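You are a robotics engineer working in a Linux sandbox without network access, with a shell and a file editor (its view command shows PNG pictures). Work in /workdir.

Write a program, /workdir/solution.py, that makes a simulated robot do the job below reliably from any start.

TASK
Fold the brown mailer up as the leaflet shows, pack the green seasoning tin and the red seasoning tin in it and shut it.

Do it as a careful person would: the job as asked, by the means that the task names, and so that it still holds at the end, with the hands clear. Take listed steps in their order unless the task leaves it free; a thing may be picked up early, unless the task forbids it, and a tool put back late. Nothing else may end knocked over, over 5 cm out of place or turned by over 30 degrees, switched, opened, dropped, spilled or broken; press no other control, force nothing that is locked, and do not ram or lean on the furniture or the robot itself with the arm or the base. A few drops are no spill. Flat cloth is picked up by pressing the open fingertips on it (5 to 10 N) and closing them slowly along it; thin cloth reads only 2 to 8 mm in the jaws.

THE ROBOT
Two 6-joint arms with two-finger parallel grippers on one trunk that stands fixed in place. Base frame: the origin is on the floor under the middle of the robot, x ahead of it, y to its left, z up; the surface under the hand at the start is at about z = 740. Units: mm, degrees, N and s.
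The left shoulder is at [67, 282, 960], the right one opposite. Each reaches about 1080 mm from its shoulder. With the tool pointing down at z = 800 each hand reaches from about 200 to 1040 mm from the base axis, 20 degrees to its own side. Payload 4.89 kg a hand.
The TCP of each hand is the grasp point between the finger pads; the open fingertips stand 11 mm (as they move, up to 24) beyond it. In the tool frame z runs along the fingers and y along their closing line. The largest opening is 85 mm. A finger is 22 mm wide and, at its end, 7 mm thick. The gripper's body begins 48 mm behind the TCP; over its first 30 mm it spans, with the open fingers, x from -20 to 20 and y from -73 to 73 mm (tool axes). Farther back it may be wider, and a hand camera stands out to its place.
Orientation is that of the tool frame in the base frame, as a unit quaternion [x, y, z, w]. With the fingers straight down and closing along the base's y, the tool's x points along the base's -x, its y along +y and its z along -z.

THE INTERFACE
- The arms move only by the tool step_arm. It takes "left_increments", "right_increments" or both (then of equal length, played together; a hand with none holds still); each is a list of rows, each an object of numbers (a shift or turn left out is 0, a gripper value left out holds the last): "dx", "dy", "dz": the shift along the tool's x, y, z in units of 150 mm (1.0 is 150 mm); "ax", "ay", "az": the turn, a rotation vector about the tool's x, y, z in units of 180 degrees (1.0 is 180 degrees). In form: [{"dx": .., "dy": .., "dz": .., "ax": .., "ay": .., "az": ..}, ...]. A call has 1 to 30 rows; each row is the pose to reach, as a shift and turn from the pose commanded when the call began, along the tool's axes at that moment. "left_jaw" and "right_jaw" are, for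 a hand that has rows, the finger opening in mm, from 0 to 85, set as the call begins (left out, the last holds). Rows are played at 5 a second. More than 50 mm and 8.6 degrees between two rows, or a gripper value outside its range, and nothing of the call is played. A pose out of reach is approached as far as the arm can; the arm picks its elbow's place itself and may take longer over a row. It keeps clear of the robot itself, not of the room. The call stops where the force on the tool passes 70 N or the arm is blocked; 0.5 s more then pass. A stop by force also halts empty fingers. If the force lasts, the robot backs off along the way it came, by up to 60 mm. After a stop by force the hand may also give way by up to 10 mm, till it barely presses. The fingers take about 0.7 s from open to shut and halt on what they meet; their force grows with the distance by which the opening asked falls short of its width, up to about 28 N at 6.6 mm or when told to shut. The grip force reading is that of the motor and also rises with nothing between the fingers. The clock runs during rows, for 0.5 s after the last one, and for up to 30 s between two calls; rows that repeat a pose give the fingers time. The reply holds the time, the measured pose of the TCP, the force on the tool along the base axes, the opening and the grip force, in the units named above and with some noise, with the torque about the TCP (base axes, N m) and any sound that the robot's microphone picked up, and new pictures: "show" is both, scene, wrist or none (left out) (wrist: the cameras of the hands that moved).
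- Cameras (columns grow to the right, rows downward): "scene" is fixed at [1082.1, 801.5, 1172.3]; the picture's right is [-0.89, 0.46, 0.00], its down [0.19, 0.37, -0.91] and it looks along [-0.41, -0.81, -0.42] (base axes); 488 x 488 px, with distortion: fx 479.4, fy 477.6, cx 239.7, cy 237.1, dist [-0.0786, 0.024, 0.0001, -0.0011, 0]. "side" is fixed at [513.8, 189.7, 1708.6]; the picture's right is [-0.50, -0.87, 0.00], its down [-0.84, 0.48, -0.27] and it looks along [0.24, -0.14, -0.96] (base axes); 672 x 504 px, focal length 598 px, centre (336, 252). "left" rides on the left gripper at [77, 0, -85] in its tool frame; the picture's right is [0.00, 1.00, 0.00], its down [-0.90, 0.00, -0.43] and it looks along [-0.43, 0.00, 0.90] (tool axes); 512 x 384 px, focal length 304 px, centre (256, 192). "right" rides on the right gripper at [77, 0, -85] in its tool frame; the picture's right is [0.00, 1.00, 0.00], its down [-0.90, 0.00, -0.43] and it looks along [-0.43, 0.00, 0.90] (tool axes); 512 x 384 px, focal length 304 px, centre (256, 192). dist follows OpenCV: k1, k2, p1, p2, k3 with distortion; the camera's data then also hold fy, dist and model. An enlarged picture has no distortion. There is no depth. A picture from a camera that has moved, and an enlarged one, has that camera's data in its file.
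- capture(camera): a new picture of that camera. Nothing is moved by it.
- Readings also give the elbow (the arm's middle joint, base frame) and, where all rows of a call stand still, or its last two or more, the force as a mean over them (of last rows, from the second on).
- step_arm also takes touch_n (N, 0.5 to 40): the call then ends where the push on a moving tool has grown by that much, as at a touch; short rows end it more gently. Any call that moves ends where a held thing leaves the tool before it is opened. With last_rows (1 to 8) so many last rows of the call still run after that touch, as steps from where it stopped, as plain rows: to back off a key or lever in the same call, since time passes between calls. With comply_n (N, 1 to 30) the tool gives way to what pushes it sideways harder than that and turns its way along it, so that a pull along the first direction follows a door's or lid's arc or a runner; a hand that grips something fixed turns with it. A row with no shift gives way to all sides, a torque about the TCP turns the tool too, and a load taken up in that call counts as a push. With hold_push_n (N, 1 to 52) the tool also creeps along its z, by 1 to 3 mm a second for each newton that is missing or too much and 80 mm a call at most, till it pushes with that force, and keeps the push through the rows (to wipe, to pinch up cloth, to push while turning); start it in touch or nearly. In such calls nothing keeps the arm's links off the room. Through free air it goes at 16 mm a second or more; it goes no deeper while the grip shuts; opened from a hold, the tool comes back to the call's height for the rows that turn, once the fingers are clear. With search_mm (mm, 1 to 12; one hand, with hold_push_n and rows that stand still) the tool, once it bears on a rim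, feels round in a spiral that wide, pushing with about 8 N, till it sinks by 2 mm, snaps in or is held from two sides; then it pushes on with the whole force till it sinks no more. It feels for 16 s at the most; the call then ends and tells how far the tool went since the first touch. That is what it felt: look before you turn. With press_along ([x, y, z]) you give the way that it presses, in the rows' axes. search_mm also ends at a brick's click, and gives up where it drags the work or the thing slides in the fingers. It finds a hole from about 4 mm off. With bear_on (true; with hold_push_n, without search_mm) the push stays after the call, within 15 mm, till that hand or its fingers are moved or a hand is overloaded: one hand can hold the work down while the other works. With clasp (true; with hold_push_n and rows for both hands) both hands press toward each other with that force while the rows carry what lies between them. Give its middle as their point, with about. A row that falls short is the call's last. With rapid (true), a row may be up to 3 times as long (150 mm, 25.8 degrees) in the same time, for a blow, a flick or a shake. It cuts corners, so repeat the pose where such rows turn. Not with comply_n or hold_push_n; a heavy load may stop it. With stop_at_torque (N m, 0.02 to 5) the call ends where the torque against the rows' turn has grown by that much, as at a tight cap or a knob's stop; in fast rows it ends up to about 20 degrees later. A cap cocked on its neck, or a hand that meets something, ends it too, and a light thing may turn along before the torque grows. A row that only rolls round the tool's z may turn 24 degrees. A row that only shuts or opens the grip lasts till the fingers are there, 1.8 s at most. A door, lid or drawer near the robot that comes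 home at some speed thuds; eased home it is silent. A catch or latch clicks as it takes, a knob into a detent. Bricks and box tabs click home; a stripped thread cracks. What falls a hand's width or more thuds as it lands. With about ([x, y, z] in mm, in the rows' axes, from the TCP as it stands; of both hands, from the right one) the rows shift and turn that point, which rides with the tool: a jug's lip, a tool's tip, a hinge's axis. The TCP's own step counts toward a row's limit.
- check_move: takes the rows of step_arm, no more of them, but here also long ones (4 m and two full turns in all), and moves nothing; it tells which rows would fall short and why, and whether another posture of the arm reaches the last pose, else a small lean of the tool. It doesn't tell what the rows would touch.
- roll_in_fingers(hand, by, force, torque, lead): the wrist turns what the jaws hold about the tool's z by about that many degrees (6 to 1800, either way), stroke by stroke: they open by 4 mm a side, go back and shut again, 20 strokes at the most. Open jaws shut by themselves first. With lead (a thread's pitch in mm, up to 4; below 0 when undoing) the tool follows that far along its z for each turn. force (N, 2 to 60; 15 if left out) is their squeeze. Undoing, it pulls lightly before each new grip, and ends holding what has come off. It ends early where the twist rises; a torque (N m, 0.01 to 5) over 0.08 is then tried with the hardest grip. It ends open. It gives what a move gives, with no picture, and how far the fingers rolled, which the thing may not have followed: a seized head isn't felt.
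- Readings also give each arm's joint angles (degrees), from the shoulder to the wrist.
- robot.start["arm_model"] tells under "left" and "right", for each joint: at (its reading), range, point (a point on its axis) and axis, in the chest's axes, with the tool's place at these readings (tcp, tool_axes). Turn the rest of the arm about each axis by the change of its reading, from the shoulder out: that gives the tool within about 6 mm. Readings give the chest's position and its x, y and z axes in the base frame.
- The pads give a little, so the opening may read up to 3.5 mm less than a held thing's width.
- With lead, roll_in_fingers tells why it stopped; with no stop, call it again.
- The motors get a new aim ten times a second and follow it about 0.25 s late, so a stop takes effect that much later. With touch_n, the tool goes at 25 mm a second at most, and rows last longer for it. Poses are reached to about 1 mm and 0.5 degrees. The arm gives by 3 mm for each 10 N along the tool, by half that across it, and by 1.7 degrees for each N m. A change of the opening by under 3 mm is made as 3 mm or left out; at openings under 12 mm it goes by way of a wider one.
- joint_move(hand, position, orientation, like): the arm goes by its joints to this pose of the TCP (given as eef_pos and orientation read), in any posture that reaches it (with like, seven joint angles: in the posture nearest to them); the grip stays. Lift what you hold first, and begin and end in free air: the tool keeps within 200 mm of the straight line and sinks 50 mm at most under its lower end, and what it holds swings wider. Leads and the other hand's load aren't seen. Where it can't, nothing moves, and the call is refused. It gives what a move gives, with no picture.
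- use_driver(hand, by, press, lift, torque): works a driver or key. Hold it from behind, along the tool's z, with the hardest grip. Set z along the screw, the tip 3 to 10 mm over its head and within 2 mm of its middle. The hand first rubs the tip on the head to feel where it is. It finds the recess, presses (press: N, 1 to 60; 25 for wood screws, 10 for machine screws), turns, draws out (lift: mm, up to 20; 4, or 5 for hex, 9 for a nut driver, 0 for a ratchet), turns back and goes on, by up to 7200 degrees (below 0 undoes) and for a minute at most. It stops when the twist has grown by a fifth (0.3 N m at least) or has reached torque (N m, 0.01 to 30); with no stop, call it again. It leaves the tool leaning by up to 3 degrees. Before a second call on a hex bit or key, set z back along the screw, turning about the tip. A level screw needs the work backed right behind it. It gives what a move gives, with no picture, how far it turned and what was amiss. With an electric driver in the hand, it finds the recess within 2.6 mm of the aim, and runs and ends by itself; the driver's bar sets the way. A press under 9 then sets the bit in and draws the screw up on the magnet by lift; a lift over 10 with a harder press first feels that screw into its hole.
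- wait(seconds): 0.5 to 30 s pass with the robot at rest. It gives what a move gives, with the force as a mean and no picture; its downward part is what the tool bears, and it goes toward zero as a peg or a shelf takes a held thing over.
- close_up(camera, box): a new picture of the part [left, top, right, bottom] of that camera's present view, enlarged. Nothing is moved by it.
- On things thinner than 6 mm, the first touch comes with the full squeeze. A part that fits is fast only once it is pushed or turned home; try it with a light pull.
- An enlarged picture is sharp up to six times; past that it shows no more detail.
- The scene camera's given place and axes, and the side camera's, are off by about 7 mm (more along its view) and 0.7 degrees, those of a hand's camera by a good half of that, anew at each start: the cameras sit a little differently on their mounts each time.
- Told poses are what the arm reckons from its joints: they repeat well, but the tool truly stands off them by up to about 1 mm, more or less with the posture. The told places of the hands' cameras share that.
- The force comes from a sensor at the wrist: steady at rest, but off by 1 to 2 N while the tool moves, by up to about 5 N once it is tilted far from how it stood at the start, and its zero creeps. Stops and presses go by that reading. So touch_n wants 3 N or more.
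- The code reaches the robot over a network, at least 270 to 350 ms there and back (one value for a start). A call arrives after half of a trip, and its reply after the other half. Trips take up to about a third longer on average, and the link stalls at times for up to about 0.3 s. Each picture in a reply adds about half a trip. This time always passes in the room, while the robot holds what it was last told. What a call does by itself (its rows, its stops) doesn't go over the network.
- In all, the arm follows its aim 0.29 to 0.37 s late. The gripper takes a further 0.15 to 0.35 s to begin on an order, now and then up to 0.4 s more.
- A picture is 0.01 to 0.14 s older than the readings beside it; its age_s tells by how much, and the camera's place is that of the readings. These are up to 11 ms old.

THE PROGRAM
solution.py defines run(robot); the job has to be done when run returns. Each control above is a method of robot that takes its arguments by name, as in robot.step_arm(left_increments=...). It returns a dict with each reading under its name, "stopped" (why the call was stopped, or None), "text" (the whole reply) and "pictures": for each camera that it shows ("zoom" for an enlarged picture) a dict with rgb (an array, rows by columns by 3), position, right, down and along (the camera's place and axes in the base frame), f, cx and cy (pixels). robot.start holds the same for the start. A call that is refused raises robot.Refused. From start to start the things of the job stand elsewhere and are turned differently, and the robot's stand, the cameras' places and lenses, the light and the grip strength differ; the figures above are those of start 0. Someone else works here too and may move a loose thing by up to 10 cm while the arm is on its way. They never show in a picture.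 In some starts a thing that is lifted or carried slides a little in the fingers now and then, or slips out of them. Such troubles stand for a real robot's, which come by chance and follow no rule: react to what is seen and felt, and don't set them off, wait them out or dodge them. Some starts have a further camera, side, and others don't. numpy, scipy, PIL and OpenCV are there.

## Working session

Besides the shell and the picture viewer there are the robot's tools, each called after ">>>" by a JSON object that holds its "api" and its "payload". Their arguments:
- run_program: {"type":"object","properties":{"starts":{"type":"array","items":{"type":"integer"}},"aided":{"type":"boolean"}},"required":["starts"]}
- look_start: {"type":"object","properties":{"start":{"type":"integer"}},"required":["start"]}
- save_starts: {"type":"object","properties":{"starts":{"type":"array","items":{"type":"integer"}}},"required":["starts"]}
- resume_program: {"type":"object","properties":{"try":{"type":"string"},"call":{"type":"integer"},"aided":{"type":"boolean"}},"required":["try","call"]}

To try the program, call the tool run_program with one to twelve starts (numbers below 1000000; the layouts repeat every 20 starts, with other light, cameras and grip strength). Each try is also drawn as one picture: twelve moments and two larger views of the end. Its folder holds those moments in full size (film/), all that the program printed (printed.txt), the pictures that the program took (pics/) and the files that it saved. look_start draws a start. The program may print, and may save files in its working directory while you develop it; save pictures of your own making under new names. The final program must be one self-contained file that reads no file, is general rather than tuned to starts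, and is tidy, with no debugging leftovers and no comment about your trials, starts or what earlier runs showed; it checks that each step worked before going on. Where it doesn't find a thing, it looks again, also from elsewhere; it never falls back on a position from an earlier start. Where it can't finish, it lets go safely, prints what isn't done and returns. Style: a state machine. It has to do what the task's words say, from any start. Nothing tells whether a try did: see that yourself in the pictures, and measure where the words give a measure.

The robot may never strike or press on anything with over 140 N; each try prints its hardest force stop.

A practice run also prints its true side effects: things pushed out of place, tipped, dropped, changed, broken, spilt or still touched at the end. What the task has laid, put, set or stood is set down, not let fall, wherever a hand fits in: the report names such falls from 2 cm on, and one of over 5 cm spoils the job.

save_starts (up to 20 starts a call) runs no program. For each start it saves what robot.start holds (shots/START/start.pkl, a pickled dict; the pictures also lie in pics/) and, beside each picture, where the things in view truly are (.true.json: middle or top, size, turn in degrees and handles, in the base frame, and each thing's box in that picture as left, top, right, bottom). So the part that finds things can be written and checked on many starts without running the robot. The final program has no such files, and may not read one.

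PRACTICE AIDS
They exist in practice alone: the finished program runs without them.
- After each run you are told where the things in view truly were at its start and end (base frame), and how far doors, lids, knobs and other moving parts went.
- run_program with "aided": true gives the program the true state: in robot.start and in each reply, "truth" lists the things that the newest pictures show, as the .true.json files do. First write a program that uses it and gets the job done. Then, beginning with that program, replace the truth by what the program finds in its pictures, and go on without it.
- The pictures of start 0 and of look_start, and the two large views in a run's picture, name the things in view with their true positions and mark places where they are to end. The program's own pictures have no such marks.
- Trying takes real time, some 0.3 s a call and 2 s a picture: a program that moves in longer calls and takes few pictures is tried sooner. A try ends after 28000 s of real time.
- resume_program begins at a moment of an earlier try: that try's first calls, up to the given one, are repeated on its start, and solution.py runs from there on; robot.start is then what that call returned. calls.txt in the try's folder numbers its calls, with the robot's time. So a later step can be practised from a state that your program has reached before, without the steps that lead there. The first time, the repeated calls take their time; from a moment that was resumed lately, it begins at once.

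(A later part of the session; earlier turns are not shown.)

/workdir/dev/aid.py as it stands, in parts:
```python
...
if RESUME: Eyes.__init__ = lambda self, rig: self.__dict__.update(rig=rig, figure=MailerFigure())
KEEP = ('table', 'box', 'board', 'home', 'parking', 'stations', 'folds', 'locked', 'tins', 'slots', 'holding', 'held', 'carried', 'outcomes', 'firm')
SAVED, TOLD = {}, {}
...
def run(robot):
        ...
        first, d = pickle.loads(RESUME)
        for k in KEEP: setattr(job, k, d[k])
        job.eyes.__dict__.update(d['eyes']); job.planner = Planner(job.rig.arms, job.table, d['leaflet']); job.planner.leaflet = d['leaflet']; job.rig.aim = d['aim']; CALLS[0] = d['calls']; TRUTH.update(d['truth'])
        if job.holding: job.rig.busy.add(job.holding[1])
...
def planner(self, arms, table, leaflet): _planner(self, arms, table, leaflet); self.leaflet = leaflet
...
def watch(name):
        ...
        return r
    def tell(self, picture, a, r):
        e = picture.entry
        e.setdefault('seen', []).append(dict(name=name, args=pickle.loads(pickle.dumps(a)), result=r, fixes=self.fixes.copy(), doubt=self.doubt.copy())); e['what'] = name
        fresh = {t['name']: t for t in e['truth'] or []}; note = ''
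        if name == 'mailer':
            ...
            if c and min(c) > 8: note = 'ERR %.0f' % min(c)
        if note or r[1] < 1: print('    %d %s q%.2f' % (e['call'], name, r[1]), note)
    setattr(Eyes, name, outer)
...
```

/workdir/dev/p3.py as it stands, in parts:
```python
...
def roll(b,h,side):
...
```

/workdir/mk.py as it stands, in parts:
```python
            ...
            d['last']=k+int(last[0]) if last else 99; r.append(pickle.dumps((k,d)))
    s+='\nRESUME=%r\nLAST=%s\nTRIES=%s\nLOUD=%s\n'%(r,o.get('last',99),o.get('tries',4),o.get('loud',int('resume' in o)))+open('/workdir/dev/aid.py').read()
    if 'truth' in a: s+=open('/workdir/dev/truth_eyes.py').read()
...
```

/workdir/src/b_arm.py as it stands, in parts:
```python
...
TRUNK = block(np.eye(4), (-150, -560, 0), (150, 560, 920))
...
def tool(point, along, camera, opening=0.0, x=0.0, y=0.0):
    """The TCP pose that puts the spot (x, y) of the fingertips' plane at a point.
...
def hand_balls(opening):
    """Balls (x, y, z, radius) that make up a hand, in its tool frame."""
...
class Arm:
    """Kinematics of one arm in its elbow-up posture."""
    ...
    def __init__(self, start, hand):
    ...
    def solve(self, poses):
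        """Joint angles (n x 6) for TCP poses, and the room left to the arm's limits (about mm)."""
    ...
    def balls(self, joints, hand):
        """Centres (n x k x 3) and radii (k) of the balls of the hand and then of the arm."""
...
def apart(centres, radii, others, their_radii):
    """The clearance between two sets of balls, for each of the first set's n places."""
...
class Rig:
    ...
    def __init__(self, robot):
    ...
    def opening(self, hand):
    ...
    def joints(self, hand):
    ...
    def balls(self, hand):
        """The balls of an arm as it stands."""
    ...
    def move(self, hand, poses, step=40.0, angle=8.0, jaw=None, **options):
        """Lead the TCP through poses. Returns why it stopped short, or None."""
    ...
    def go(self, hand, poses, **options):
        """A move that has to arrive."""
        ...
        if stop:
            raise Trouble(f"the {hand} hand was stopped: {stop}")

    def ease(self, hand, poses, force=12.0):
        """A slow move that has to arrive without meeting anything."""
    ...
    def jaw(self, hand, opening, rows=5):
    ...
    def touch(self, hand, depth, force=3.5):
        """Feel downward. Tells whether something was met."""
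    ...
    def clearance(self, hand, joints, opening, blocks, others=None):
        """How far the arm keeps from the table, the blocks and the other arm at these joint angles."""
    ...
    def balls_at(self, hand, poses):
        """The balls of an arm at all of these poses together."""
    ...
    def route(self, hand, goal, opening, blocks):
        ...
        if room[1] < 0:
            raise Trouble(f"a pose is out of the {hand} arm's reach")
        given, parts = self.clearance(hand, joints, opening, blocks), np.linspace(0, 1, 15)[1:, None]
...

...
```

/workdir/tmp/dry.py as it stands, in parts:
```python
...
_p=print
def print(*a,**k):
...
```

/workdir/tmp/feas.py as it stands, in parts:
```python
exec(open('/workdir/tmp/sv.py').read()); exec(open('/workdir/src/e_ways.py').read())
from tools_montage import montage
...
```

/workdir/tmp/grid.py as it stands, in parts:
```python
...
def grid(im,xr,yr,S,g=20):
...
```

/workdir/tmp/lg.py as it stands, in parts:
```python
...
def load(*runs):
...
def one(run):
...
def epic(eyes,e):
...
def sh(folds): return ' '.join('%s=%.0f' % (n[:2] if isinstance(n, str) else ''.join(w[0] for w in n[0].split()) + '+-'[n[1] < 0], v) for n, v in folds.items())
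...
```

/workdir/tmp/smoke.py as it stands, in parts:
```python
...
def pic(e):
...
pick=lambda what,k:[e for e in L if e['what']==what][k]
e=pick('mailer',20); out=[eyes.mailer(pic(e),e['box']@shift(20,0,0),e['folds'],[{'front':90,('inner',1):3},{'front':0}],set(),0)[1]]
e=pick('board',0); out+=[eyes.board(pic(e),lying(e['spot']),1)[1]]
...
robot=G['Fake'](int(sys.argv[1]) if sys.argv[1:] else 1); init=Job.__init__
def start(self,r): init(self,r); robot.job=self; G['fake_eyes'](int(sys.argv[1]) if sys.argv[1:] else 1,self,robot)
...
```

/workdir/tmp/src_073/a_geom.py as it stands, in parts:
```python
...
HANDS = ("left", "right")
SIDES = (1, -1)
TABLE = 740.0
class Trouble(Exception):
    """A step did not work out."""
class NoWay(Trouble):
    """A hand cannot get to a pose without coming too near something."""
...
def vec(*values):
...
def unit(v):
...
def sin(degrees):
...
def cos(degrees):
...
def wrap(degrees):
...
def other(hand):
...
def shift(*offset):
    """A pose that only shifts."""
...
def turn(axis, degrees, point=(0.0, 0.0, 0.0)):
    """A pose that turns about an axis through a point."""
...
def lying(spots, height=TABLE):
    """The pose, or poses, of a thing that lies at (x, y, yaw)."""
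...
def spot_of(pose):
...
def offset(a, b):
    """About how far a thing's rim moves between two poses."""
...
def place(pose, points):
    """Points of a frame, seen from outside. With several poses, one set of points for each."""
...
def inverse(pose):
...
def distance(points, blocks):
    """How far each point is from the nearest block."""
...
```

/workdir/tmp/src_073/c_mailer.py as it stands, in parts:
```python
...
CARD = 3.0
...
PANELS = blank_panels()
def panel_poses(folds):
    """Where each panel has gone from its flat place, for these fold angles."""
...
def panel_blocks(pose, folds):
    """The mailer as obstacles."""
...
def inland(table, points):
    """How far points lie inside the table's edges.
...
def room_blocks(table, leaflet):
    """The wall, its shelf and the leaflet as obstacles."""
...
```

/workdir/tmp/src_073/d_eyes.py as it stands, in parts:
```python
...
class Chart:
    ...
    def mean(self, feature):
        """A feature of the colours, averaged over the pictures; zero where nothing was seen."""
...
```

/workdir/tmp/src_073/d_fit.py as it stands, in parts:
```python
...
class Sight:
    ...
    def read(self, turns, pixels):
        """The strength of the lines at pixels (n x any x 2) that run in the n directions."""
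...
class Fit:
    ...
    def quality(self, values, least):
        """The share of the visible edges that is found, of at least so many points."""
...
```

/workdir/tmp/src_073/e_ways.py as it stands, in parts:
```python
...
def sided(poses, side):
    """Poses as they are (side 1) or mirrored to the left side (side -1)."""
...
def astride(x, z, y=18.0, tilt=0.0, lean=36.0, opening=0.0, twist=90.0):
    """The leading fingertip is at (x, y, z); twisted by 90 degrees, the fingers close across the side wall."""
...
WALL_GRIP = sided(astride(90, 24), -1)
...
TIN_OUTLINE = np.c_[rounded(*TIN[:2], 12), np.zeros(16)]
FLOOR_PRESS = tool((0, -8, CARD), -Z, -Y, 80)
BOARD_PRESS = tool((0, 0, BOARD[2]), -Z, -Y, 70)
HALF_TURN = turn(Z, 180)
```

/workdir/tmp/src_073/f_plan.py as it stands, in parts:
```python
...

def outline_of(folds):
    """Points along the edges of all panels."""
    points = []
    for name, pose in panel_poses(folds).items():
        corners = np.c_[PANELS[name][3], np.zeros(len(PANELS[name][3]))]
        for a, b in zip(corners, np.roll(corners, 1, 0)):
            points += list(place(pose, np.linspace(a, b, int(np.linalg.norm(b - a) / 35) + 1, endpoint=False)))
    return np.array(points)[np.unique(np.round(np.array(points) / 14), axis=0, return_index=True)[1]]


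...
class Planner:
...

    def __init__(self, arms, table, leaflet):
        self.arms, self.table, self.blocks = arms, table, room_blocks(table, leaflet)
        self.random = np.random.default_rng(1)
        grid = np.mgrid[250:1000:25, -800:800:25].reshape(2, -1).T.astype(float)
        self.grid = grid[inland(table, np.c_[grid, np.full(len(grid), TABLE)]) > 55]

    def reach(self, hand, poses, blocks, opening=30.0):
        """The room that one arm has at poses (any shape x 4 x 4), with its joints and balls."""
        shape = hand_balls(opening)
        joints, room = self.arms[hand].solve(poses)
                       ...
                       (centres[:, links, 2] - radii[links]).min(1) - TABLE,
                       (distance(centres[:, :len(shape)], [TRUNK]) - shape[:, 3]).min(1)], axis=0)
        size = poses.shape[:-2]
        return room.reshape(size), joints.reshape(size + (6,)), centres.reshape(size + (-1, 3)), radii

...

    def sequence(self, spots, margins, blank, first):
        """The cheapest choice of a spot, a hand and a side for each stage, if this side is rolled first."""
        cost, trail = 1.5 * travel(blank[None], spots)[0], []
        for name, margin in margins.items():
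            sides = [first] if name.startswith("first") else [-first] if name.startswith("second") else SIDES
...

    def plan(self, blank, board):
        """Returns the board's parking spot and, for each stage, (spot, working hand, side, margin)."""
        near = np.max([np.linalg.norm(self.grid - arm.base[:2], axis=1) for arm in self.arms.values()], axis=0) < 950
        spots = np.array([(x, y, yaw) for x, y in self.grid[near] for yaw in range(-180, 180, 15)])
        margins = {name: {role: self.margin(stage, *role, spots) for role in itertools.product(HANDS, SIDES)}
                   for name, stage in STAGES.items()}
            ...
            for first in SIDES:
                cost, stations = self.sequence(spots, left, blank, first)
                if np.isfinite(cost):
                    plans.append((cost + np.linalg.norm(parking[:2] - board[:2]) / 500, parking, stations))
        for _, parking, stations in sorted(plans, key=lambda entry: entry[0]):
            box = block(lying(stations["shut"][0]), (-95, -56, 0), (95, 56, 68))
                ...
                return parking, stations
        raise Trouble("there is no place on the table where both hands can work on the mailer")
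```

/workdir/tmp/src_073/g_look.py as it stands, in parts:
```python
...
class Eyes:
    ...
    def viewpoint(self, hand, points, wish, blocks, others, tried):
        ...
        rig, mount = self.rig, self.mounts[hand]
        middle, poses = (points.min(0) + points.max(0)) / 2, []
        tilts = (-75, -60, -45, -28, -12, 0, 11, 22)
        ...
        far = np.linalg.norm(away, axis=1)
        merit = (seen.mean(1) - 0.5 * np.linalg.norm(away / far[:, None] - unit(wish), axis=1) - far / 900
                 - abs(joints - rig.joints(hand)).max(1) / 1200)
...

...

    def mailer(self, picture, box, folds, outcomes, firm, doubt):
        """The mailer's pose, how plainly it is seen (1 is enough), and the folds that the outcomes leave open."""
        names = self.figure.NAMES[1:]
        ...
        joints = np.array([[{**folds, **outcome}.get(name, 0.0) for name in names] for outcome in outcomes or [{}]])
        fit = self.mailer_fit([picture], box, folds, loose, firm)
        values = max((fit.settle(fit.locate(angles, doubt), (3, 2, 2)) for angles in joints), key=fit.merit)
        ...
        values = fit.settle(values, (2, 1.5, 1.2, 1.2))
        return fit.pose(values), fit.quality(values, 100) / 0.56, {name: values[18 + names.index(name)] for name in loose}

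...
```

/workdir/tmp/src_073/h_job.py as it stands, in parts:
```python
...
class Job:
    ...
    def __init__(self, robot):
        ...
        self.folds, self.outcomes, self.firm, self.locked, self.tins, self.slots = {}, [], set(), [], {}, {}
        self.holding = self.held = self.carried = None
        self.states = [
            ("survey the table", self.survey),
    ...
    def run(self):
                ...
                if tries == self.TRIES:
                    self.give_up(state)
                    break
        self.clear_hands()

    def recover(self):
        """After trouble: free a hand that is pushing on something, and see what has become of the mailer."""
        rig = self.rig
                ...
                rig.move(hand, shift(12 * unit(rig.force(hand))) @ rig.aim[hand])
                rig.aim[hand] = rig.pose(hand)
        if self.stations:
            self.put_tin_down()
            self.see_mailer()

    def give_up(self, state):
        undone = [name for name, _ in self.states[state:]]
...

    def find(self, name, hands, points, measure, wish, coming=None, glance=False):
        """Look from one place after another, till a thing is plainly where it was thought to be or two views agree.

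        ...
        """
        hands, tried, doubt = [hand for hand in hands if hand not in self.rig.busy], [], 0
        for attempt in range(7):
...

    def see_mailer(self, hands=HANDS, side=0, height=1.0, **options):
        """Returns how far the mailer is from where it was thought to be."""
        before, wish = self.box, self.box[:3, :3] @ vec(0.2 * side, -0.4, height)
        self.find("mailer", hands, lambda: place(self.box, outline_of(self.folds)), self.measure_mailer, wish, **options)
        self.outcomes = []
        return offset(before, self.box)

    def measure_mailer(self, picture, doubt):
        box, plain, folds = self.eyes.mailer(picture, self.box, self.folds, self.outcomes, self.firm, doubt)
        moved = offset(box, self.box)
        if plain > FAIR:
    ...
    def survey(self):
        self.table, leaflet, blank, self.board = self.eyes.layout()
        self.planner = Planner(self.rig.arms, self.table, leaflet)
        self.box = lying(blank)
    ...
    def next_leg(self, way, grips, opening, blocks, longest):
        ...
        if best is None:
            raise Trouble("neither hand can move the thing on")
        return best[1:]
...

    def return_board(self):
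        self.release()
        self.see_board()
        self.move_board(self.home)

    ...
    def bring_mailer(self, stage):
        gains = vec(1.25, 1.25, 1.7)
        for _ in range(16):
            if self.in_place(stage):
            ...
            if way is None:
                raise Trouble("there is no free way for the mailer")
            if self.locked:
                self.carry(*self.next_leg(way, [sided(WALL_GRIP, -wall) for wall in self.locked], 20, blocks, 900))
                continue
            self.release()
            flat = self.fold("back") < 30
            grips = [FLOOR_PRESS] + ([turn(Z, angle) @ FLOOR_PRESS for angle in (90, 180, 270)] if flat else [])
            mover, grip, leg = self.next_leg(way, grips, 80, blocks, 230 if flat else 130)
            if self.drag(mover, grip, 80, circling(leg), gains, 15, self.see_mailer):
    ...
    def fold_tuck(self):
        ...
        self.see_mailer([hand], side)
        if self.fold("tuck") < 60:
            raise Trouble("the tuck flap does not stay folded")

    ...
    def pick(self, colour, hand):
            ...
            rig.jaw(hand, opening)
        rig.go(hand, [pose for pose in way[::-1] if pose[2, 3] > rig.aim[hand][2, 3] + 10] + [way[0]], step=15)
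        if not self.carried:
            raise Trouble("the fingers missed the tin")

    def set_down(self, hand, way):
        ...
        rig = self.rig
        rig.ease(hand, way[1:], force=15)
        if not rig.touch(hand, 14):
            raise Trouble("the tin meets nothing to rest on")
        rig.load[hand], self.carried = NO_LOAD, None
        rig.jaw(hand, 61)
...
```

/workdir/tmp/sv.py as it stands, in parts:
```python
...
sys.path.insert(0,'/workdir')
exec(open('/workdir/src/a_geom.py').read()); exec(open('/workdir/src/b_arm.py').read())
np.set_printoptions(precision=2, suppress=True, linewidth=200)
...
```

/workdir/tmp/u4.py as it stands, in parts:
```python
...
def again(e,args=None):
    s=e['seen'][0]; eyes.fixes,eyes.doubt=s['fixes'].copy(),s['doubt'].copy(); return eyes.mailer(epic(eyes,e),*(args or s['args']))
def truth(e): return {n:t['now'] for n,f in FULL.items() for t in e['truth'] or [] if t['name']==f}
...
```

```bash
cd /workdir && python3 - <<'E'
import sys; sys.path.insert(0,'/workdir/tmp')
from lg import *
hb=hand_balls(80)
for lean,y0 in ((0,-8),(8,-14),(10,-14),(12,-12),(15,-8)):
    p=tool((0,y0,CARD),vec(0,sin(lean),-cos(lean)),-Y,80,x=11*(lean>0))
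    out=[]
    for names in (('lid','tuck','back'),('front',)):
        f={'back':90,'tuck':20,'front':90}; B=[b for b,n in zip(panel_blocks(np.eye(4),f),PANELS) if n in names]
        out.append([min((distance(place(shift(0,dy,dz)@p,hb[:,:3]),B)-hb[:,3]).min() for dz in range(0,100,10)) for dy in (-16,0,16)])
    print(lean,y0,np.array(out).ravel())
st=pickle.load(open('/workdir/shots/10/start.pkl','rb')); arms={h:Arm(st,h) for h in HANDS}
for h in HANDS:
  for w in SIDES:
    for lean in (36,20): print(h,w,lean,*arms[h].solve(lying((403,-107,-87))@sided(sided(astride(90,24,lean=lean),-1),-w)))
E
cat tmp/dry.py | cut -c1-260; cat tmp/dryall.sh
```

```text
0 -8 [ -2.1 -17.2 -24.    8.5  23.3  25.3]
8 -14 [  6.2  -8.8 -23.8   5.   17.6  20.1]
10 -14 [  9.9  -5.3 -20.3   2.9  15.1  19.9]
12 -12 [ 11.7  -3.6 -18.6   2.8  14.1  18.5]
15 -8 [ 13.8  -1.8 -16.9   2.4  13.3  15.7]
left 1 36 [[ 59.7  46.1  95.5 160.  121.5  57.5]] [59.4]
left 1 20 [[ 54.8  42.9  91.9 145.8 106.8  56.1]] [124.7]
left -1 36 [[ 49.9  35.1 125.1 183.9 117.9  46.9]] [50.]
left -1 20 [[ 43.9  29.1 121.4 164.5 104.5  45.1]] [106.6]
right 1 36 [[ 19.4  34.4 153.3 222.7  99.6  13.4]] [26.6]
right 1 20 [[ 16.2  19.1 147.4 185.9  94.5  12.4]] [41.6]
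right -1 36 [[ 45.6  34.1 131.7 193.9 113.4  36.6]] [50.]
right -1 20 [[ 40.1  27.  127.1 170.3 101.9  35.4]] [92.2]
exec(open('/workdir/tmp/lg.py').read())
import time,traceback,inspect
LAY=pickle.load(open('/workdir/tmp/layouts.pkl','rb'))
class Fake:
    class Refused(Exception): pass
    def __init__(s,n):
        s.start=pickle.load(open('/workdir/shots/%d/start.pkl'%n,'rb')); s.arms={h:Arm(s.start,h) for h in HANDS}; s.r=dict(s.start); s.calls=0; s.rows=0; s.cmd={}; s.notes=[]; s.caps=0
        for h in HANDS:
            s.cmd[h]=shift(s.r[h+'_eef_pos']); s.cmd[h][:3,:3]=Rotation.from_quat(s.r[h+'_orientation']).as_matrix()
    def reply(s,**k): s.calls+=1; return dict(s.r,**{'stopped':None,'text':'',**k})
    def wait(s,seconds): return s.reply()
    def capture(s,camera): s.caps+=1; return s.reply()
    def step_arm(s,**a):
        h='left' if 'left_increments' in a else 'right'; P=[]; who=[f.name for f in traceback.extract_stack()]
        for r in a[h+'_increments']:
            T=shift(r['dx']*150,r['dy']*150,r['dz']*150); T[:3,:3]=Rotation.from_rotvec(vec(r['ax'],r['ay'],r['az'])*np.pi).as_matrix(); P.append(s.cmd[h]@T)
        s.rows+=len(P); stop=None; text=''
        if 'touch_n' in a and 'touch' in who: P=[shift(0,0,8)@P[-1]]; stop='touch'
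        j,room=s.arms[h].solve(np.array([s.cmd[h]]+P)); where=[w for w in who if hasattr(Job,w) or hasattr(Eyes,w)][-2:]
        if room[1:].min()<0: s.notes.append('%s reach %.0f %s'%(h,room[1:].min(),where))
        if abs(np.diff(j,axis=0)).max()>60: s.notes.append('%s jump %s'%(h,where))
        if s.job.planner:
            shape=hand_balls(30); c,rad=s.arms[h].balls(j[1:],shape); o=s.job.rig.balls(other(h)); k=len(shape)-3
            m={'room':(distance(c,s.job.planner.blocks)-rad).min(),'arms':min(apart(c[:,k:],rad[k:],*o).min(),apart(c,rad,o[0][k:],o[1][k:]).min()),'table':(c[:,k:,2]-rad[k:]).min()-TABLE,'hands':apart(c,rad,*o).min()+12}
            for key,v in m.items():
                if v<0: s.notes.append('%s %s %.0f %s'%(h,key,v,where))
        s.cmd[h]=P[-1]; s.r[h+'_eef_pos']=P[-1][:3,3].tolist(); s.r[h+'_orientation']=Rotation.from_matrix(P[-1][:3,:3]).as_quat().tolist(); s.r[h+'_joint angles']=np.insert(j[-1],2,0).tolist()
        s.r[h+'_contact_force']=[0,0,a['hold_push_n'] if a.get('bear_on') else 0]
        if h+'_jaw' in a:
            w=a[h+'_jaw']; s.r[h+'_grip_width']=9.1 if w<9 and ('hold' in who or 'roll_side' in who) and 'transfer' not in who else 3.1 if w==0 and 'fold_tuck' in who and 'hold' not in who else 54 if w==40 and 'pick' in who else w
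        if 'roll_side' in who and a.get('hold_push_n',0)>40: text='heard: click, click'
        return s.reply(stopped=stop,text=text)
def fake_eyes(n,job,robot):
    l=LAY[n]; rng=np.random.default_rng(n+SEED)
    def layout(self):
        for h in HANDS: self.rig.fly(h,tool((440,310*self.rig.arms[h].side,1250),-Z,-X,85),[],jaw=85)
        return lying(l['table']+rng.normal(0,1,3)*(5,5,.5)),lying(l['leaflet']+rng.normal(0,1,3)*(4,4,1)),l['blank'].copy(),l['board'].copy()
    Eyes.layout=layout; Eyes.capture=lambda self,hand:self.rig.call('capture',camera=hand)
    Eyes.mailer=lambda self,p,box,folds,*a,**k:(box@lying(rng.normal(0,1,3)*(1,1,.3),0),1.5,{})
    Eyes.board=lambda self,p,pose,d:(pose,1.5); Eyes.calibrate=lambda self,p,box:box; Eyes.held_tin=lambda self,p,c:(TIN_GRIP,2)
    Eyes.tin=lambda self,p,c,pose,d:(lying(job.board,TABLE+7)@shift(0,50 if c=='red' else -50,0)@turn(Z,90) if gap(pose,lying(job.board,TABLE+7))[0]<20 else pose,2)
    class P:
        def __init__(s,h): s.hand=h
    Eyes.capture=lambda self,hand:self.rig.call('capture',camera=hand) and P(hand)
    if os.path.exists('/workdir/tmp/dry_more.py'): exec(open('/workdir/tmp/dry_more.py').read(),{**globals(),**locals()})
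SEED=int(os.environ.get('SEED',0))
_p=print
def print(*a,**k):
    if a[0]!='done:': _p('  ',*(a[:1] if a[0]=='NOT DONE:' else a),**k)
for n in map(int,sys.argv[1:]):
    t=time.time(); robot=Fake(n); job=robot.job=Job(robot); fake_eyes(n,job,robot); job.TRIES=int(os.environ.get('TRIES',1))
    job.give_up=lambda s:None
    try: job.run()
    except Exception: traceback.print_exc()
    _p(n,'%.0fs calls %d pics %d rows %d'%(time.time()-t,robot.calls,robot.caps,robot.rows),robot.notes[:6],flush=True)
cd /workdir; (python3 tmp/dry.py 0 1 2 3 4 5 6 7 8 9 > tmp/o1.txt 2>&1 & python3 tmp/dry.py 10 11 12 13 14 15 16 17 18 19 > tmp/o2.txt 2>&1; wait); cat tmp/o1.txt tmp/o2.txt | cut -c1-330
```

```bash
cd /workdir && python3 - <<'E'
import sys; sys.path.insert(0,'/workdir/tmp')
from lg import *
hb=hand_balls(80)
for lean,y0 in ((15,-8),(20,-4),(20,4),(24,4),(24,10),(28,12)):
    p=tool((0,y0,CARD),vec(0,sin(lean),-cos(lean)),-Y,80,x=11*(lean>0))
    out=[]
    for names in (('tuck',),('lid','back'),('front',)):
        f={'back':90,'tuck':20,'front':90}; B=[b for b,n in zip(panel_blocks(np.eye(4),f),PANELS) if n in names]
        out.append([min((distance(place(shift(0,dy,dz)@p,hb[:,:3]),B)-hb[:,3]).min() for dz in range(0,100,10)) for dy in (-12,0,12)])
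    print(lean,y0,np.array(out).ravel())
E
grep -n "^def \|^class " src/a_geom.py; sed -n '/^def block/,/^def between/p' src/a_geom.py | head -40; sed -n '/^def offset/,/^$/p;/^def alike/,/^$/p' src/a_geom.py
```

```text
15 -8 [  9.8  -1.8 -13.1  28.2  16.2   4.2   4.7  13.3  18.9]
20 -4 [16.2  4.4 -7.3 34.9 22.9 10.9  1.5  9.7 17.4]
20 4 [  8.3  -3.4 -14.8  26.9  14.9   2.9   6.7  16.2  10.2]
24 4 [16.7  4.9 -6.8 35.5 23.5 11.5  1.5 10.4 12.3]
24 10 [ 10.8  -1.  -12.5  29.5  17.5   5.5   5.7  15.4   6.5]
28 12 [17.3  5.5 -6.2 36.  24.  12.   1.6 11.2  7.7]
20:class Trouble(Exception):
24:class NoWay(Trouble):
30:def vec(*values):
34:def unit(v):
38:def sin(degrees):
42:def cos(degrees):
46:def wrap(degrees):
50:def other(hand):
54:def shift(*offset):
61:def turn(axis, degrees, point=(0.0, 0.0, 0.0)):
71:def lying(spots, height=TABLE):
81:def spot_of(pose):
85:def alike(spot, model):
90:def gap(a, b):
96:def offset(a, b):
102:def place(pose, points):
108:def inverse(pose):
112:def between(a, b, step, angle):
125:def block(pose, low, high):
131:def distance(points, blocks):
def block(pose, low, high):
    """An obstacle: the box between two corners in a frame."""
    low, high = np.asarray(low, float), np.asarray(high, float)
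    return inverse(pose @ shift((low + high) / 2)), abs(high - low) / 2


def distance(points, blocks):
    """How far each point is from the nearest block."""
    nearest = np.full(points.shape[:-1], 1e6, np.float32)
    flat = points.reshape(-1, 3).astype(np.float32)
    for back, half in blocks:
        over = np.abs(flat @ back[:3, :3].T.astype(np.float32) + back[:3, 3].astype(np.float32))
        over = np.maximum(over - half.astype(np.float32), 0)
        nearest = np.minimum(nearest, np.einsum("ij,ij->i", over, over).reshape(nearest.shape))
    return np.sqrt(nearest)


def alike(spot, model):
    """The spot of a thing whose two ends are alike, with its yaw nearest to that of another spot."""
    return vec(*spot[:2], model[2] + wrap(2 * (spot[2] - model[2])) / 2)

def offset(a, b):
    """About how far a thing's rim moves between two poses."""
    far, turned = gap(a, b)
    return far + 1.5 * turned
```

```bash
cd /workdir && python3 - <<'E'
def sub(path,*pairs):
    s=open(path).read()
    for a,b in zip(pairs[::2],pairs[1::2]):
        assert s.count(a)==1,(path,s.count(a),a[:70]); s=s.replace(a,b)
    open(path,'w').write(s)
open('tmp/ed.py','w').write('''def sub(path,*pairs):
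    s=open(path).read()
    for a,b in zip(pairs[::2],pairs[1::2]):
        assert s.count(a)==1,(path,s.count(a),a[:70]); s=s.replace(a,b)
    open(path,'w').write(s)
''')
sub('src/e_ways.py','FLOOR_PRESS = tool((0, -8, CARD), -Z, -Y, 80)\n','FLOOR_PRESS = tool((0, -8, CARD), -Z, -Y, 80)\nLEANING_PRESS = tool((0, -2, CARD), vec(0, sin(22), -cos(22)), -Y, 80, x=11)\n')
sub('src/b_arm.py','''            raise Trouble(f"the {hand} hand was stopped: {stop}")''','''            raise (NoWay if stop == "out of reach" else Trouble)(f"the {hand} hand was stopped: {stop}")''',
'''raise Trouble(f"a pose is out of the {hand} arm's reach")''','''raise NoWay(f"a pose is out of the {hand} arm's reach")''')
sub('src/f_plan.py','''def outline_of(folds):
    """Points along the edges of all panels."""
    points = []
    for name, pose in panel_poses(folds).items():
        corners = np.c_[PANELS[name][3], np.zeros(len(PANELS[name][3]))]
        for a, b in zip(corners, np.roll(corners, 1, 0)):
            points += list(place(pose, np.linspace(a, b, int(np.linalg.norm(b - a) / 35) + 1, endpoint=False)))
''','''def outline_of(folds, names=PANELS):
    """Points along the edges of the named panels."""
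    points, poses = [], panel_poses(folds)
    for name in names:
        corners = np.c_[PANELS[name][3], np.zeros(len(PANELS[name][3]))]
        for a, b in zip(corners, np.roll(corners, 1, 0)):
            points += list(place(poses[name], np.linspace(a, b, int(np.linalg.norm(b - a) / 35) + 1, endpoint=False)))
''',
'''        self.grid = grid[inland(table, np.c_[grid, np.full(len(grid), TABLE)]) > 55]
''','''        self.grid = grid[inland(table, np.c_[grid, np.full(len(grid), TABLE)]) > 55]
        far = np.max([np.linalg.norm(self.grid - arm.base[:2], axis=1) for arm in arms.values()], axis=0)
        self.spots = np.array([(x, y, yaw) for x, y in self.grid[far < 950] for yaw in range(-180, 180, 15)])
        self.margins = {}
''',
'''    def sequence(self, spots, margins, blank, first):
        """The cheapest choice of a spot, a hand and a side for each stage, if this side is rolled first."""
        cost, trail = 1.5 * travel(blank[None], spots)[0], []
''','''    def sequence(self, margins, start, first):
        """The cheapest choice of a spot, a hand and a side for each stage, if this side is rolled first."""
        spots, cost, trail = self.spots, 1.5 * travel(start[None], self.spots)[0], []
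''',
'''        near = np.max([np.linalg.norm(self.grid - arm.base[:2], axis=1) for arm in self.arms.values()], axis=0) < 950
        spots = np.array([(x, y, yaw) for x, y in self.grid[near] for yaw in range(-180, 180, 15)])
''','''        spots = self.spots
''',
'self.sequence(spots, left, blank, first)','self.sequence(left, blank, first)',
'/ 500, parking, stations))','/ 500, parking, stations, left))',
'for _, parking, stations in sorted(','for _, parking, stations, self.margins in sorted(',
'''        raise Trouble("there is no place on the table where both hands can work on the mailer")
''','''        raise Trouble("there is no place on the table where both hands can work on the mailer")

    def replan(self, stations, failed, here):
        """New stations for a stage that the arms did not manage at its station, and for the stages after it."""
        spot, hand, side, _ = stations[failed]
        near = (np.linalg.norm(self.spots[:, :2] - spot[:2], axis=1) < 60) & (abs(wrap(self.spots[:, 2] - spot[2])) < 20)
        self.margins[failed][hand, side][near] = 0
        names = list(STAGES)[list(STAGES).index(failed):]
        cost, new = self.sequence({name: self.margins[name] for name in names}, here, stations["first side"][2])
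        return new if np.isfinite(cost) else {}
''')
sub('src/g_look.py','''        middle, poses = (points.min(0) + points.max(0)) / 2, []''','''        middle, poses = (points.min(0) + points.max(0) + points.mean(0)) / 3, []''',
'''merit = (seen.mean(1) - 0.5''','''merit = (1.4 * seen.mean(1) - 0.5''',
'''    def mailer(self, picture, box, folds, outcomes, firm, doubt):
        """The mailer's pose, how plainly it is seen (1 is enough), and the folds that the outcomes leave open."""''',
'''    def mailer(self, pictures, box, folds, outcomes, firm, doubt):
        """The mailer's pose, how plainly it is seen (1 is enough), and the folds that the outcomes leave open."""''',
'self.mailer_fit([picture], box, folds, loose, firm)','self.mailer_fit(pictures, box, folds, loose, firm)',
'''        return fit.pose(values), fit.quality(values, 100) / 0.56, {name: values[18 + names.index(name)] for name in loose}''',
'''        found = {name: values[18 + names.index(name)] for name in loose}
        return fit.pose(values), fit.quality(values, 100 * len(pictures)) / 0.56, found''')
sub('src/h_job.py',
'''        self.holding = self.held = self.carried = None
''','''        self.stage = self.holding = self.held = self.carried = None
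''',
'''                    self.give_up(state)
                    break
''','''                    self.give_up(state)
                    break
                if isinstance(trouble, NoWay) and self.stage:
                    self.stations.update(self.planner.replan(self.stations, self.stage, spot_of(self.box)))
''',
'''        """After trouble: free a hand that is pushing on something, and see what has become of the mailer."""''',
'''        """After trouble: draw back a hand that is at the work, and see what has become of the mailer."""''',
'''                rig.aim[hand] = rig.pose(hand)
        if self.stations:
''','''                rig.aim[hand] = rig.pose(hand)
            if not self.carried and rig.clearance(hand, rig.joints(hand), rig.opening(hand), self.blocks())[0] < 0:
                rig.jaw(hand, max(rig.opening(hand), 28))
                rig.move(hand, rig.aim[hand] @ shift(0, 0, -70), step=15)
        if self.stations:
''',
'''    def find(self, name, hands, points, measure, wish, coming=None, glance=False):''','''    def find(self, name, hands, points, measure, wish, coming=None, glance=False, tried=()):''',
'''if hand not in self.rig.busy], [], 0''','''if hand not in self.rig.busy], list(tried), 0''',
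'''        """Returns how far the mailer is from where it was thought to be."""
        before, wish = self.box, self.box[:3, :3] @ vec(0.2 * side, -0.4, height)
        self.find("mailer", hands, lambda: place(self.box, outline_of(self.folds)), self.measure_mailer, wish, **options)
        self.outcomes = []
        return offset(before, self.box)

    def measure_mailer(self, picture, doubt):
        box, plain, folds = self.eyes.mailer(picture, self.box, self.folds, self.outcomes, self.firm, doubt)
''','''        """Returns how far the mailer is from where it was thought to be. Folds that changed are seen from two sides."""
        before, points, pictures = self.box, outline_of(self.folds), []
        wishes = [vec(0.15 * side, -0.45, height)]
        if self.outcomes:
            changing = np.vstack([outline_of({**self.folds, **outcome}, outcome) for outcome in self.outcomes])
            points = np.vstack([points[::2], changing[np.linspace(0, len(changing) - 1, len(points)).astype(int)]])
            wishes.append(vec(0.85 * (side or 1), 0.15, height))
        for wish in wishes:
            pictures.append(self.find("mailer", hands, lambda: place(self.box, points),
                                      partial(self.measure_mailer, earlier=pictures), self.box[:3, :3] @ wish,
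                                      tried=[picture.camera[:3, 3] for picture in pictures], **options))
        self.outcomes = []
        return offset(before, self.box)

    def measure_mailer(self, picture, doubt, earlier=()):
        box, plain, folds = self.eyes.mailer([picture, *earlier], self.box, self.folds, self.outcomes, self.firm, doubt)
''',
'''raise Trouble("neither hand can move the thing on")''','''raise NoWay("neither hand can move the thing on")''',
'''        gains = vec(1.25, 1.25, 1.7)
''','''        self.stage, gains = stage, vec(1.25, 1.25, 1.7)
''',
'''                raise Trouble("there is no free way for the mailer")
            if self.locked:
                self.carry(*self.next_leg(way, [sided(WALL_GRIP, -wall) for wall in self.locked], 20, blocks, 900))
                continue
            self.release()
            flat = self.fold("back") < 30
            grips = [FLOOR_PRESS] + ([turn(Z, angle) @ FLOOR_PRESS for angle in (90, 180, 270)] if flat else [])
''','''                raise NoWay("there is no free way for the mailer")
            with contextlib.suppress(NoWay):
                self.carry(*self.next_leg(way, [sided(WALL_GRIP, -wall) for wall in self.locked], 20, blocks, 900))
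                continue
            if self.slots:
                raise NoWay("neither hand reaches a wall of the box")
            self.release()
            flat = self.fold("back") < 30
            grips = [turn(Z, angle) @ FLOOR_PRESS for angle in (0, 90, 180, 270)] if flat else [LEANING_PRESS]
''',
'''    def return_board(self):
        self.release()
''','''    def return_board(self):
        self.stage = None
        self.release()
''',
'''        if self.fold("tuck") < 60:
            raise Trouble("the tuck flap does not stay folded")''','''        if self.fold("tuck") < 60 or self.fold("lid") > -11:
            raise Trouble("the tuck flap does not stay folded, with the lid leaning back")''',
'''        rig.ease(hand, way[1:], force=15)
        if not rig.touch(hand, 14):
            raise Trouble("the tin meets nothing to rest on")
''','''        if rig.move(hand, way[1:], step=10, touch_n=15) or not rig.touch(hand, 14):
            self.back_out(hand, way)
            raise Trouble("the tin does not come to rest where it should")
''',
'''        rig.go(hand, [pose for pose in way[::-1] if pose[2, 3] > rig.aim[hand][2, 3] + 10] + [way[0]], step=15)
        if not self.carried:
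            raise Trouble("the fingers missed the tin")
''','''        self.back_out(hand, way)
        if not self.carried:
            raise Trouble("the fingers missed the tin")

    def back_out(self, hand, way):
        """Go back up a way that leads down."""
        above = [pose for pose in way[:0:-1] if pose[2, 3] > self.rig.aim[hand][2, 3] + 3]
        self.rig.go(hand, above + [way[0]], step=15)
''')
sub('dev/aid.py',"""'outcomes', 'firm')""","""'outcomes', 'firm', 'stage')""",
"""    def tell(self, picture, a, r):
        e = picture.entry
        e.setdefault('seen', []).append(dict(name=name,""","""    def tell(self, picture, a, r):
        picture, *earlier = picture if isinstance(picture, list) else [picture]
        e = picture.entry
        e.setdefault('seen', []).append(dict(name=name, earlier=[p.entry['call'] for p in earlier],""",
"""        if note or r[1] < 1: print('    %d %s q%.2f' % (e['call'], name, r[1]), note)""","""        if note or r[1] < 1: print('    %d %s q%.2f' % (e['call'], name + '2' * len(earlier), r[1]), note)""",
"job.planner.leaflet = d['leaflet'];","job.planner.leaflet = d['leaflet']; job.planner.margins = d.get('margins', {});",
"for k in KEEP: setattr(job, k, d[k])","for k in KEEP: setattr(job, k, d.get(k))")
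sub('tmp/smoke.py',"eyes.mailer(pic(e),","eyes.mailer([pic(e),pic(e)],")
sub('tmp/u4.py',"return eyes.mailer(epic(eyes,e),","return eyes.mailer([epic(eyes,x) for x in [e]+[entry(e['run'],c) for c in s.get('earlier',[])]],")
sub('tmp/dry.py',"        def __init__(s,h): s.hand=h\n","        def __init__(s,h): s.hand=h; s.camera=job.rig.pose(h)@job.eyes.mounts[h]; s.opening=job.rig.opening(h); s.others=job.rig.balls(other(h))\n")
E
cat > tmp/dry_more.py <<'E'
def mailer(self,ps,box,folds,outcomes,firm,doubt):
    if len(ps)==2:
        out=[]
        main=list(outcomes[0])[:1]+[n for n in ('tuck',) if n in outcomes[0]]
        for o in (outcomes[0],outcomes[-1]):
            pts=place(box,outline_of({**folds,**o},main)); sh_=[]
            for p in ps:
                l=place(inverse(p.camera),pts); px=l[:,:2]/l[:,2:]*self.lens[0]; seen=(abs(px)<self.lens[1]-8).all(1); own=hand_balls(p.opening)[:12]
                for c,r in ((place(inverse(self.mounts[p.hand]),own[:,:3]),own[:,3]),(place(inverse(p.camera),p.others[0]),p.others[1])):
                    a=l/np.linalg.norm(l,axis=1,keepdims=True)@c.T; seen&=~((a>0)&((c**2).sum(1)-a**2<r**2)).any(1)
                sh_.append(seen.mean())
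            out+=sh_
        c=pts.mean(0); ang=np.degrees(np.arccos(unit(ps[0].camera[:3,3]-c)@unit(ps[1].camera[:3,3]-c)))
        if min(out)<0.5 or ang<20: robot.notes.append('view %s %s %d'%(sh({n:0 for n in main}).replace('=0',''),np.round(np.array(out)*10).astype(int),ang))
    return box@lying(rng.normal(0,1,3)*(1,1,.3),0),1.5,{}
Eyes.mailer=mailer
E
sed -i 's/robot.notes\[:6\]/robot.notes[:9]/' tmp/dry.py; export OMP_NUM_THREADS=1; time bash tmp/dryall.sh
```

```text
0 31s calls 477 pics 97 rows 4651 ['view be+ [10 10  4 10] 30']
1 23s calls 485 pics 100 rows 4766 []
2 29s calls 488 pics 99 rows 4869 ['view tu [10 10 10 10] 14', "left arms -22 ['prepare', 'hold']", "left hands -10 ['prepare', 'hold']", "right arms -21 ['find', 'look']", "right hands -9 ['find', 'look']", 'view ba tu [ 9 10  5  8] 27', "left arms -22 ['bring_mailer', 'release']", "left hands -10 ['bring_mailer', 'release']", 
3 28s calls 503 pics 102 rows 5111 ['view be- [10 10  4 10] 34']
4 30s calls 476 pics 98 rows 4596 ['view o- [10 10  4 10] 37']
5 39s calls 480 pics 97 rows 4761 ['view tu [10 10 10 10] 7', 'view ba tu [ 9 10  5  7] 28']
6 26s calls 506 pics 102 rows 5118 []
7 40s calls 483 pics 100 rows 4622 ['view fr [10 10 10  9] 15', 'view be- [10 10  4 10] 34']
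8 35s calls 464 pics 96 rows 4535 ['view be+ [10 10  4 10] 34']
9 27s calls 479 pics 99 rows 4825 ['view fr [10 10 10 10] 15']
10 37s calls 475 pics 98 rows 4722 []
11 26s calls 493 pics 99 rows 4907 ["left arms -32 ['prepare', 'hold']", "left hands -20 ['prepare', 'hold']", "right arms -28 ['find', 'look']", "right hands -16 ['find', 'look']", 'view ba tu [ 9 10  5 10] 22', "left arms -32 ['bring_mailer', 'release']", "left hands -20 ['bring_mailer', 'release']", "left arms -17 ['bring_mai
12 33s calls 490 pics 100 rows 4847 []
13 29s calls 457 pics 94 rows 4409 []
14 26s calls 483 pics 99 rows 4741 ["left arms -6 ['bring_mailer', 'carry']", "left arms -6 ['bring_mailer', 'carry']", "left arms -6 ['hold', 'release']", "left arms -6 ['hold', 'release']", "left arms -24 ['hold', 'release']", "left hands -12 ['hold', 'release']", "left arms -14 ['prepare', 'hold']", "left hands -2 ['prepare',
15 37s calls 464 pics 95 rows 4585 []
16 28s calls 484 pics 98 rows 4751 []
17 39s calls 484 pics 99 rows 4790 ['view be- [10 10  4 10] 34']
18 31s calls 494 pics 101 rows 4916 ["left arms -17 ['prepare', 'hold']", "left hands -5 ['prepare', 'hold']", "right arms -21 ['find', 'look']", "right hands -9 ['find', 'look']", "left arms -17 ['bring_mailer', 'release']", "left hands -5 ['bring_mailer', 'release']", "left arms -13 ['bring_mailer', 'drag']", "left hands -1 ['
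19 32s calls 464 pics 98 rows 4542 []
real	5m17.363s
user	9m53.356s
sys	0m24.614s
```

```bash
cd /workdir && cat > tmp/u6.py <<'E'
import sys; sys.path.insert(0,'/workdir/tmp')
from lg import *
# all planned poses of run 073 vs resting poses
C={h:[] for h in HANDS}
for d in sorted(glob.glob('/workdir/runs/073*')):
    S=pickle.load(open(d+'/saved.pkl','rb')); k,D=pickle.loads(S[min(S)]); st=pickle.load(open('/workdir/shots/%d/start.pkl'%(int(d[-2:])%20),'rb')); arms={h:Arm(st,h) for h in HANDS}
    for n,(spot,hand,side,m) in D['stations'].items():
        for h,P in ((hand,STAGES[n].work),(other(hand),STAGES[n].held)):
            if len(P): c,r=arms[h].balls(arms[h].solve(lying(spot)@sided(P,side))[0],hand_balls(30)); C[h].append(c)
for x,y,z,t in ((340,540,1120,0),(340,440,1120,0),(340,380,1200,0),(400,440,1200,0),(340,440,1250,0),(300,640,1120,0),(150,760,1120,0),(-50,760,1150,0),(380,480,1250,20)):
    out=[]
    for h in HANDS:
        o=other(h); j,room=arms[o].solve(tool((x,y*arms[o].side,z),vec(sin(t),0,-cos(t)),-X,85)); cc,rr=arms[o].balls(j,hand_balls(85))
        out+=list(np.percentile(apart(np.concatenate(C[h]),r,cc[0],rr),[0,1,5]))
    print((x,y,z,t),j[0],room,np.array(out))
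E
OMP_NUM_THREADS=1 python3 tmp/u6.py
```

```text
(340, 540, 1120, 0) [-49.3 -30.5 113.6  83.1  90.  -49.3] [44.6] [-21.9  94.6 130.3   3.9  86.5 114.6]
(340, 440, 1120, 0) [-32.6 -34.4 115.3  80.8  90.  -32.6] [20.6] [-11.9  96.4 147.7  31.5  92.8 141.9]
(340, 380, 1200, 0) [-20.2 -31.3 101.9  70.6  90.  -20.2] [22.7] [ 15.6 113.  180.4  50.5  98.8 166.4]
(400, 440, 1200, 0) [-26.6 -22.9  97.9  75.   90.  -26.6] [80.5] [ -0.  104.6 167.2  39.8  98.9 158.5]
(340, 440, 1250, 0) [-32.6 -29.   93.1  64.1  90.  -32.6] [20.6] [-11.9  96.4 151.9  31.5  92.8 147.1]
(300, 640, 1120, 0) [-66.8 -27.1 112.   84.9  90.  -66.8] [65.6] [  6.4 107.5 146.5   6.   87.  136.5]
(150, 760, 1120, 0) [-97.6 -23.  109.8  86.8  90.  -97.6] [-60.1] [ 87.2 143.8 221.5  63.3 121.3 217.1]
(-50, 760, 1150, 0) [-129.9  -21.7  104.7   82.9   90.  -129.9] [-260.1] [185.1 226.6 285.9 145.3 201.4 278.8]
(380, 480, 1250, 20) [-48.3 -36.6 102.   79.   75.2 -46.5] [-19.] [-22.5  73.5 114.4   4.7  71.9  96.7]
```

```bash
cd /workdir && python3 - <<'E'
exec(open('tmp/ed.py').read())
sub('src/f_plan.py','''    def __init__(self, arms, table, leaflet):
        self.arms, self.table, self.blocks = arms, table, room_blocks(table, leaflet)
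''','''    def __init__(self, rig, table, leaflet):
        self.arms, self.table, self.blocks = rig.arms, table, room_blocks(table, leaflet)
        self.resting = {hand: rig.balls_at(hand, rig.resting[hand]) for hand in HANDS}
''',"for arm in arms.values()], axis=0)","for arm in rig.arms.values()], axis=0)",
'''                       (distance(centres[:, :len(shape)], [TRUNK]) - shape[:, 3]).min(1)], axis=0)
''','''                       (distance(centres[:, :len(shape)], [TRUNK]) - shape[:, 3]).min(1),
                       apart(centres, radii, *self.resting[other(hand)])], axis=0)
''')
sub('src/h_job.py',"Planner(self.rig.arms, self.table, leaflet)","Planner(self.rig, self.table, leaflet)")
sub('dev/aid.py',"Planner(job.rig.arms,","Planner(job.rig,")
sub('tmp/dry.py',"    _p(n,'%.0fs calls %d pics %d rows %d'%(time.time()-t,robot.calls,robot.caps,robot.rows),","    _p(n,'%.0fs calls %d m%d spots %d'%(time.time()-t,robot.calls,min(v[3] for v in job.stations.values()) if job.stations else 0,len({tuple(v[0]) for v in (job.stations or {}).values()})),")
sub('tmp/dry_more.py',"min(out)<0.5 or ang<20","min(out)<0.35 or ang<12")
E
export OMP_NUM_THREADS=1; time bash tmp/dryall.sh
```

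```text
0 42s calls 477 m31 spots 2 []
1 31s calls 485 m22 spots 5 []
2 42s calls 493 m30 spots 3 []
3 32s calls 503 m23 spots 5 []
4 38s calls 476 m37 spots 3 []
5 49s calls 480 m22 spots 2 ['view tu [10 10 10 10] 7']
6 31s calls 506 m15 spots 4 []
7 50s calls 483 m16 spots 4 []
8 44s calls 464 m32 spots 2 []
9 32s calls 479 m25 spots 3 []
10 51s calls 475 m28 spots 3 []
11 36s calls 493 m33 spots 4 []
12 40s calls 490 m33 spots 4 []
13 36s calls 457 m27 spots 2 []
14 31s calls 474 m31 spots 4 []
15 44s calls 463 m15 spots 2 []
16 34s calls 484 m12 spots 3 []
17 49s calls 483 m37 spots 4 []
18 37s calls 506 m36 spots 4 []
19 42s calls 464 m26 spots 2 []
real	6m38.317s
user	11m39.168s
sys	1m14.638s
```

```bash
cd /workdir; cut -c1-170 runs/073_start36/notes.txt | grep -v "ERR \[\|^NOT" | sed -n '/#3[2-3]/,$p' | head -60; python3 - <<'E'
import sys; sys.path.insert(0,'/workdir/tmp')
from u4 import *
L=one('073_start36'); box=[e for e in L if e['what']=='mailer'][-1]['seen'][0]['result'][0]
for e in L:
    if e['what']=='tin': s=e['seen'][0]; print(e['call'],s['args'][0],spot_of(inverse(box)@s['result'][0]),'%.1f'%s['result'][1],[spot_of(inverse(box)@lying((*t['centre'][:2],t['yaw']))).tolist().__repr__()[:0]+str(np.r_[spot_of(inverse(box)@lying((*t['centre'][:2],t['yaw']))),t['centre'][2]].round()) for t in e['truth'] if t['name']=='seasoning tin'])
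E
```

```text
  #327 1547s 571,100,-60 i-=14 t-=-9
trouble (crease the second side): the edge still lies on the table
    329 mailer q0.94 
    343 mailer q0.96 t-=-7() i-=25()
    346 mailer q1.00 t-=-5() i-=25()
  #346 1654s 568,97,-60 i-=25 t-=-5
    348 mailer q0.94 
  !! 360 stopped in row 3 (right hand): the force on the tool passed its limit 
  #360 1731s 566,95,-60 i-=86 t-=93 o-=90
trouble (roll the second side over): the left hand was stopped: stopped in row 3 (right hand): the force on the tool passed its limit at 94 N (the readings are from after
    362 mailer q0.83  prior off 8 o-=47() t-=93() i-=94()
    365 mailer q0.97 o-=40() t-=79() i-=94()
    367 mailer q0.87 
    369 mailer q0.97 
    375 mailer q0.92 
    403 mailer q0.93 o-=46() t-=77() i-=92()
    406 mailer q1.00 o-=48() t-=74() i-=103()
  #406 1942s 556,88,-60 i-=103 t-=74 o-=48
trouble (roll the second side over): the side wall is not locked
    408 mailer q0.93 
    412 mailer q0.92 
    414 mailer q0.96 
    425 ['heard: click, click']
    429 mailer q0.92 o-=92() t-=97() i-=88(86)
    431 mailer q1.13 o-=88() t-=93() i-=85(86)
  #431 2063s 555,85,-59 be-=90 fe-=90 i-=86 t-=94 o-=90
    433 mailer q0.80 
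  !! 443 stopped in row 18 (right hand): the force on the tool passed its limit
  #443 2166s 553,85,-60 w-=98
trouble (fold one wing in): the left hand was stopped: stopped in row 18 (right hand): the force on the tool passed its limit at 83 N (the readings are from after the sto
    446 mailer q1.06  prior off 12 li=-3(-1) w-=102(103)
    469 mailer q1.12 li=-5(-2) w-=106()
  #469 2300s 543,82,-60 li=-5 w-=106
    484 mailer q0.87  prior off 8 
    487 mailer q0.97 
    490 mailer q0.87 
    517 mailer q1.07 li=5(-1) w+=105(101)
  #517 2518s 455,102,-45 li=5 w+=105
    545 mailer q1.28 li=-18(-19) tu=66(68)
  #545 2661s 454,104,-46 tu=66 li=-18
  !! 568 stopped in row 7 (left hand): the held thing left the tool; the comman
  #568 2721s 454,104,-46 
trouble (pack the green tin): the left hand was stopped: stopped in row 7 (left hand): the held thing left the tool; the commanded pose is now the measured one
    570 mailer q1.30  prior off 8 
    589 held_tin q2.36 [-0.8  0.3  2.6  5.  -0.1  0.4]
  #598 2793s 450,102,-45 
    615 held_tin q2.11 [-0.6  0.3 -0.8 -0.6  0.   0.6]
  #624 2869s 450,102,-45 
trouble (pack the red tin): the tin does not lie in its place
  #631 2888s 449,101,-45 
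    672 mailer q1.45 li=93(91) tu=113(89)
  #672 3052s 450,101,-45 tu=113 li=93
  #686 3091s 450,101,-45 
559 green [247.2 300.6 179.3] 2.1 ['[247. 301. -91. 756.]', '[347. 299. -91. 756.]']
561 green [247.1 300.7 179.5] 2.2 ['[247. 301. -91. 756.]', '[347. 299. -91. 756.]']
564 green [246.6 301.8 179.3] 2.0 ['[247. 301. -91. 756.]', '[347. 299. -91. 756.]']
575 green [228.4 204.8  -3.6] 2.2 ['[227. 205. -93. 753.]', '[347. 299. -91. 756.]']
577 green [226.9 204.   -2.2] 2.2 ['[227. 205. -93. 753.]', '[347. 299. -91. 756.]']
579 green [226.9 207.5  -2.6] 1.6 ['[227. 205. -93. 753.]', '[347. 299. -91. 756.]']
598 green [36.1  0.8  0.7] 1.9 ['[ 37.  -0. -90. 752.]', '[347. 299. -91. 756.]']
601 red [346.3 299.6 179.3] 2.1 ['[ 37.  -0. -90. 752.]', '[347. 299. -91. 756.]']
604 red [347.3 299.2 179.3] 2.0 ['[ 37.  -0. -90. 752.]', '[347. 299. -91. 756.]']
606 red [346.6 300.6 179.4] 2.0 ['[ 37.  -0. -90. 752.]', '[347. 299. -91. 756.]']
624 red [-36.1  -0.5  -1.3] 2.1 ['[ 41.   0. -90. 752.]', '[-35.  -1. -92. 752.]']
631 red [-35.   -1.1  -1.4] 1.9 ['[ 41.   0. -90. 752.]', '[-35.  -1. -92. 752.]']
```

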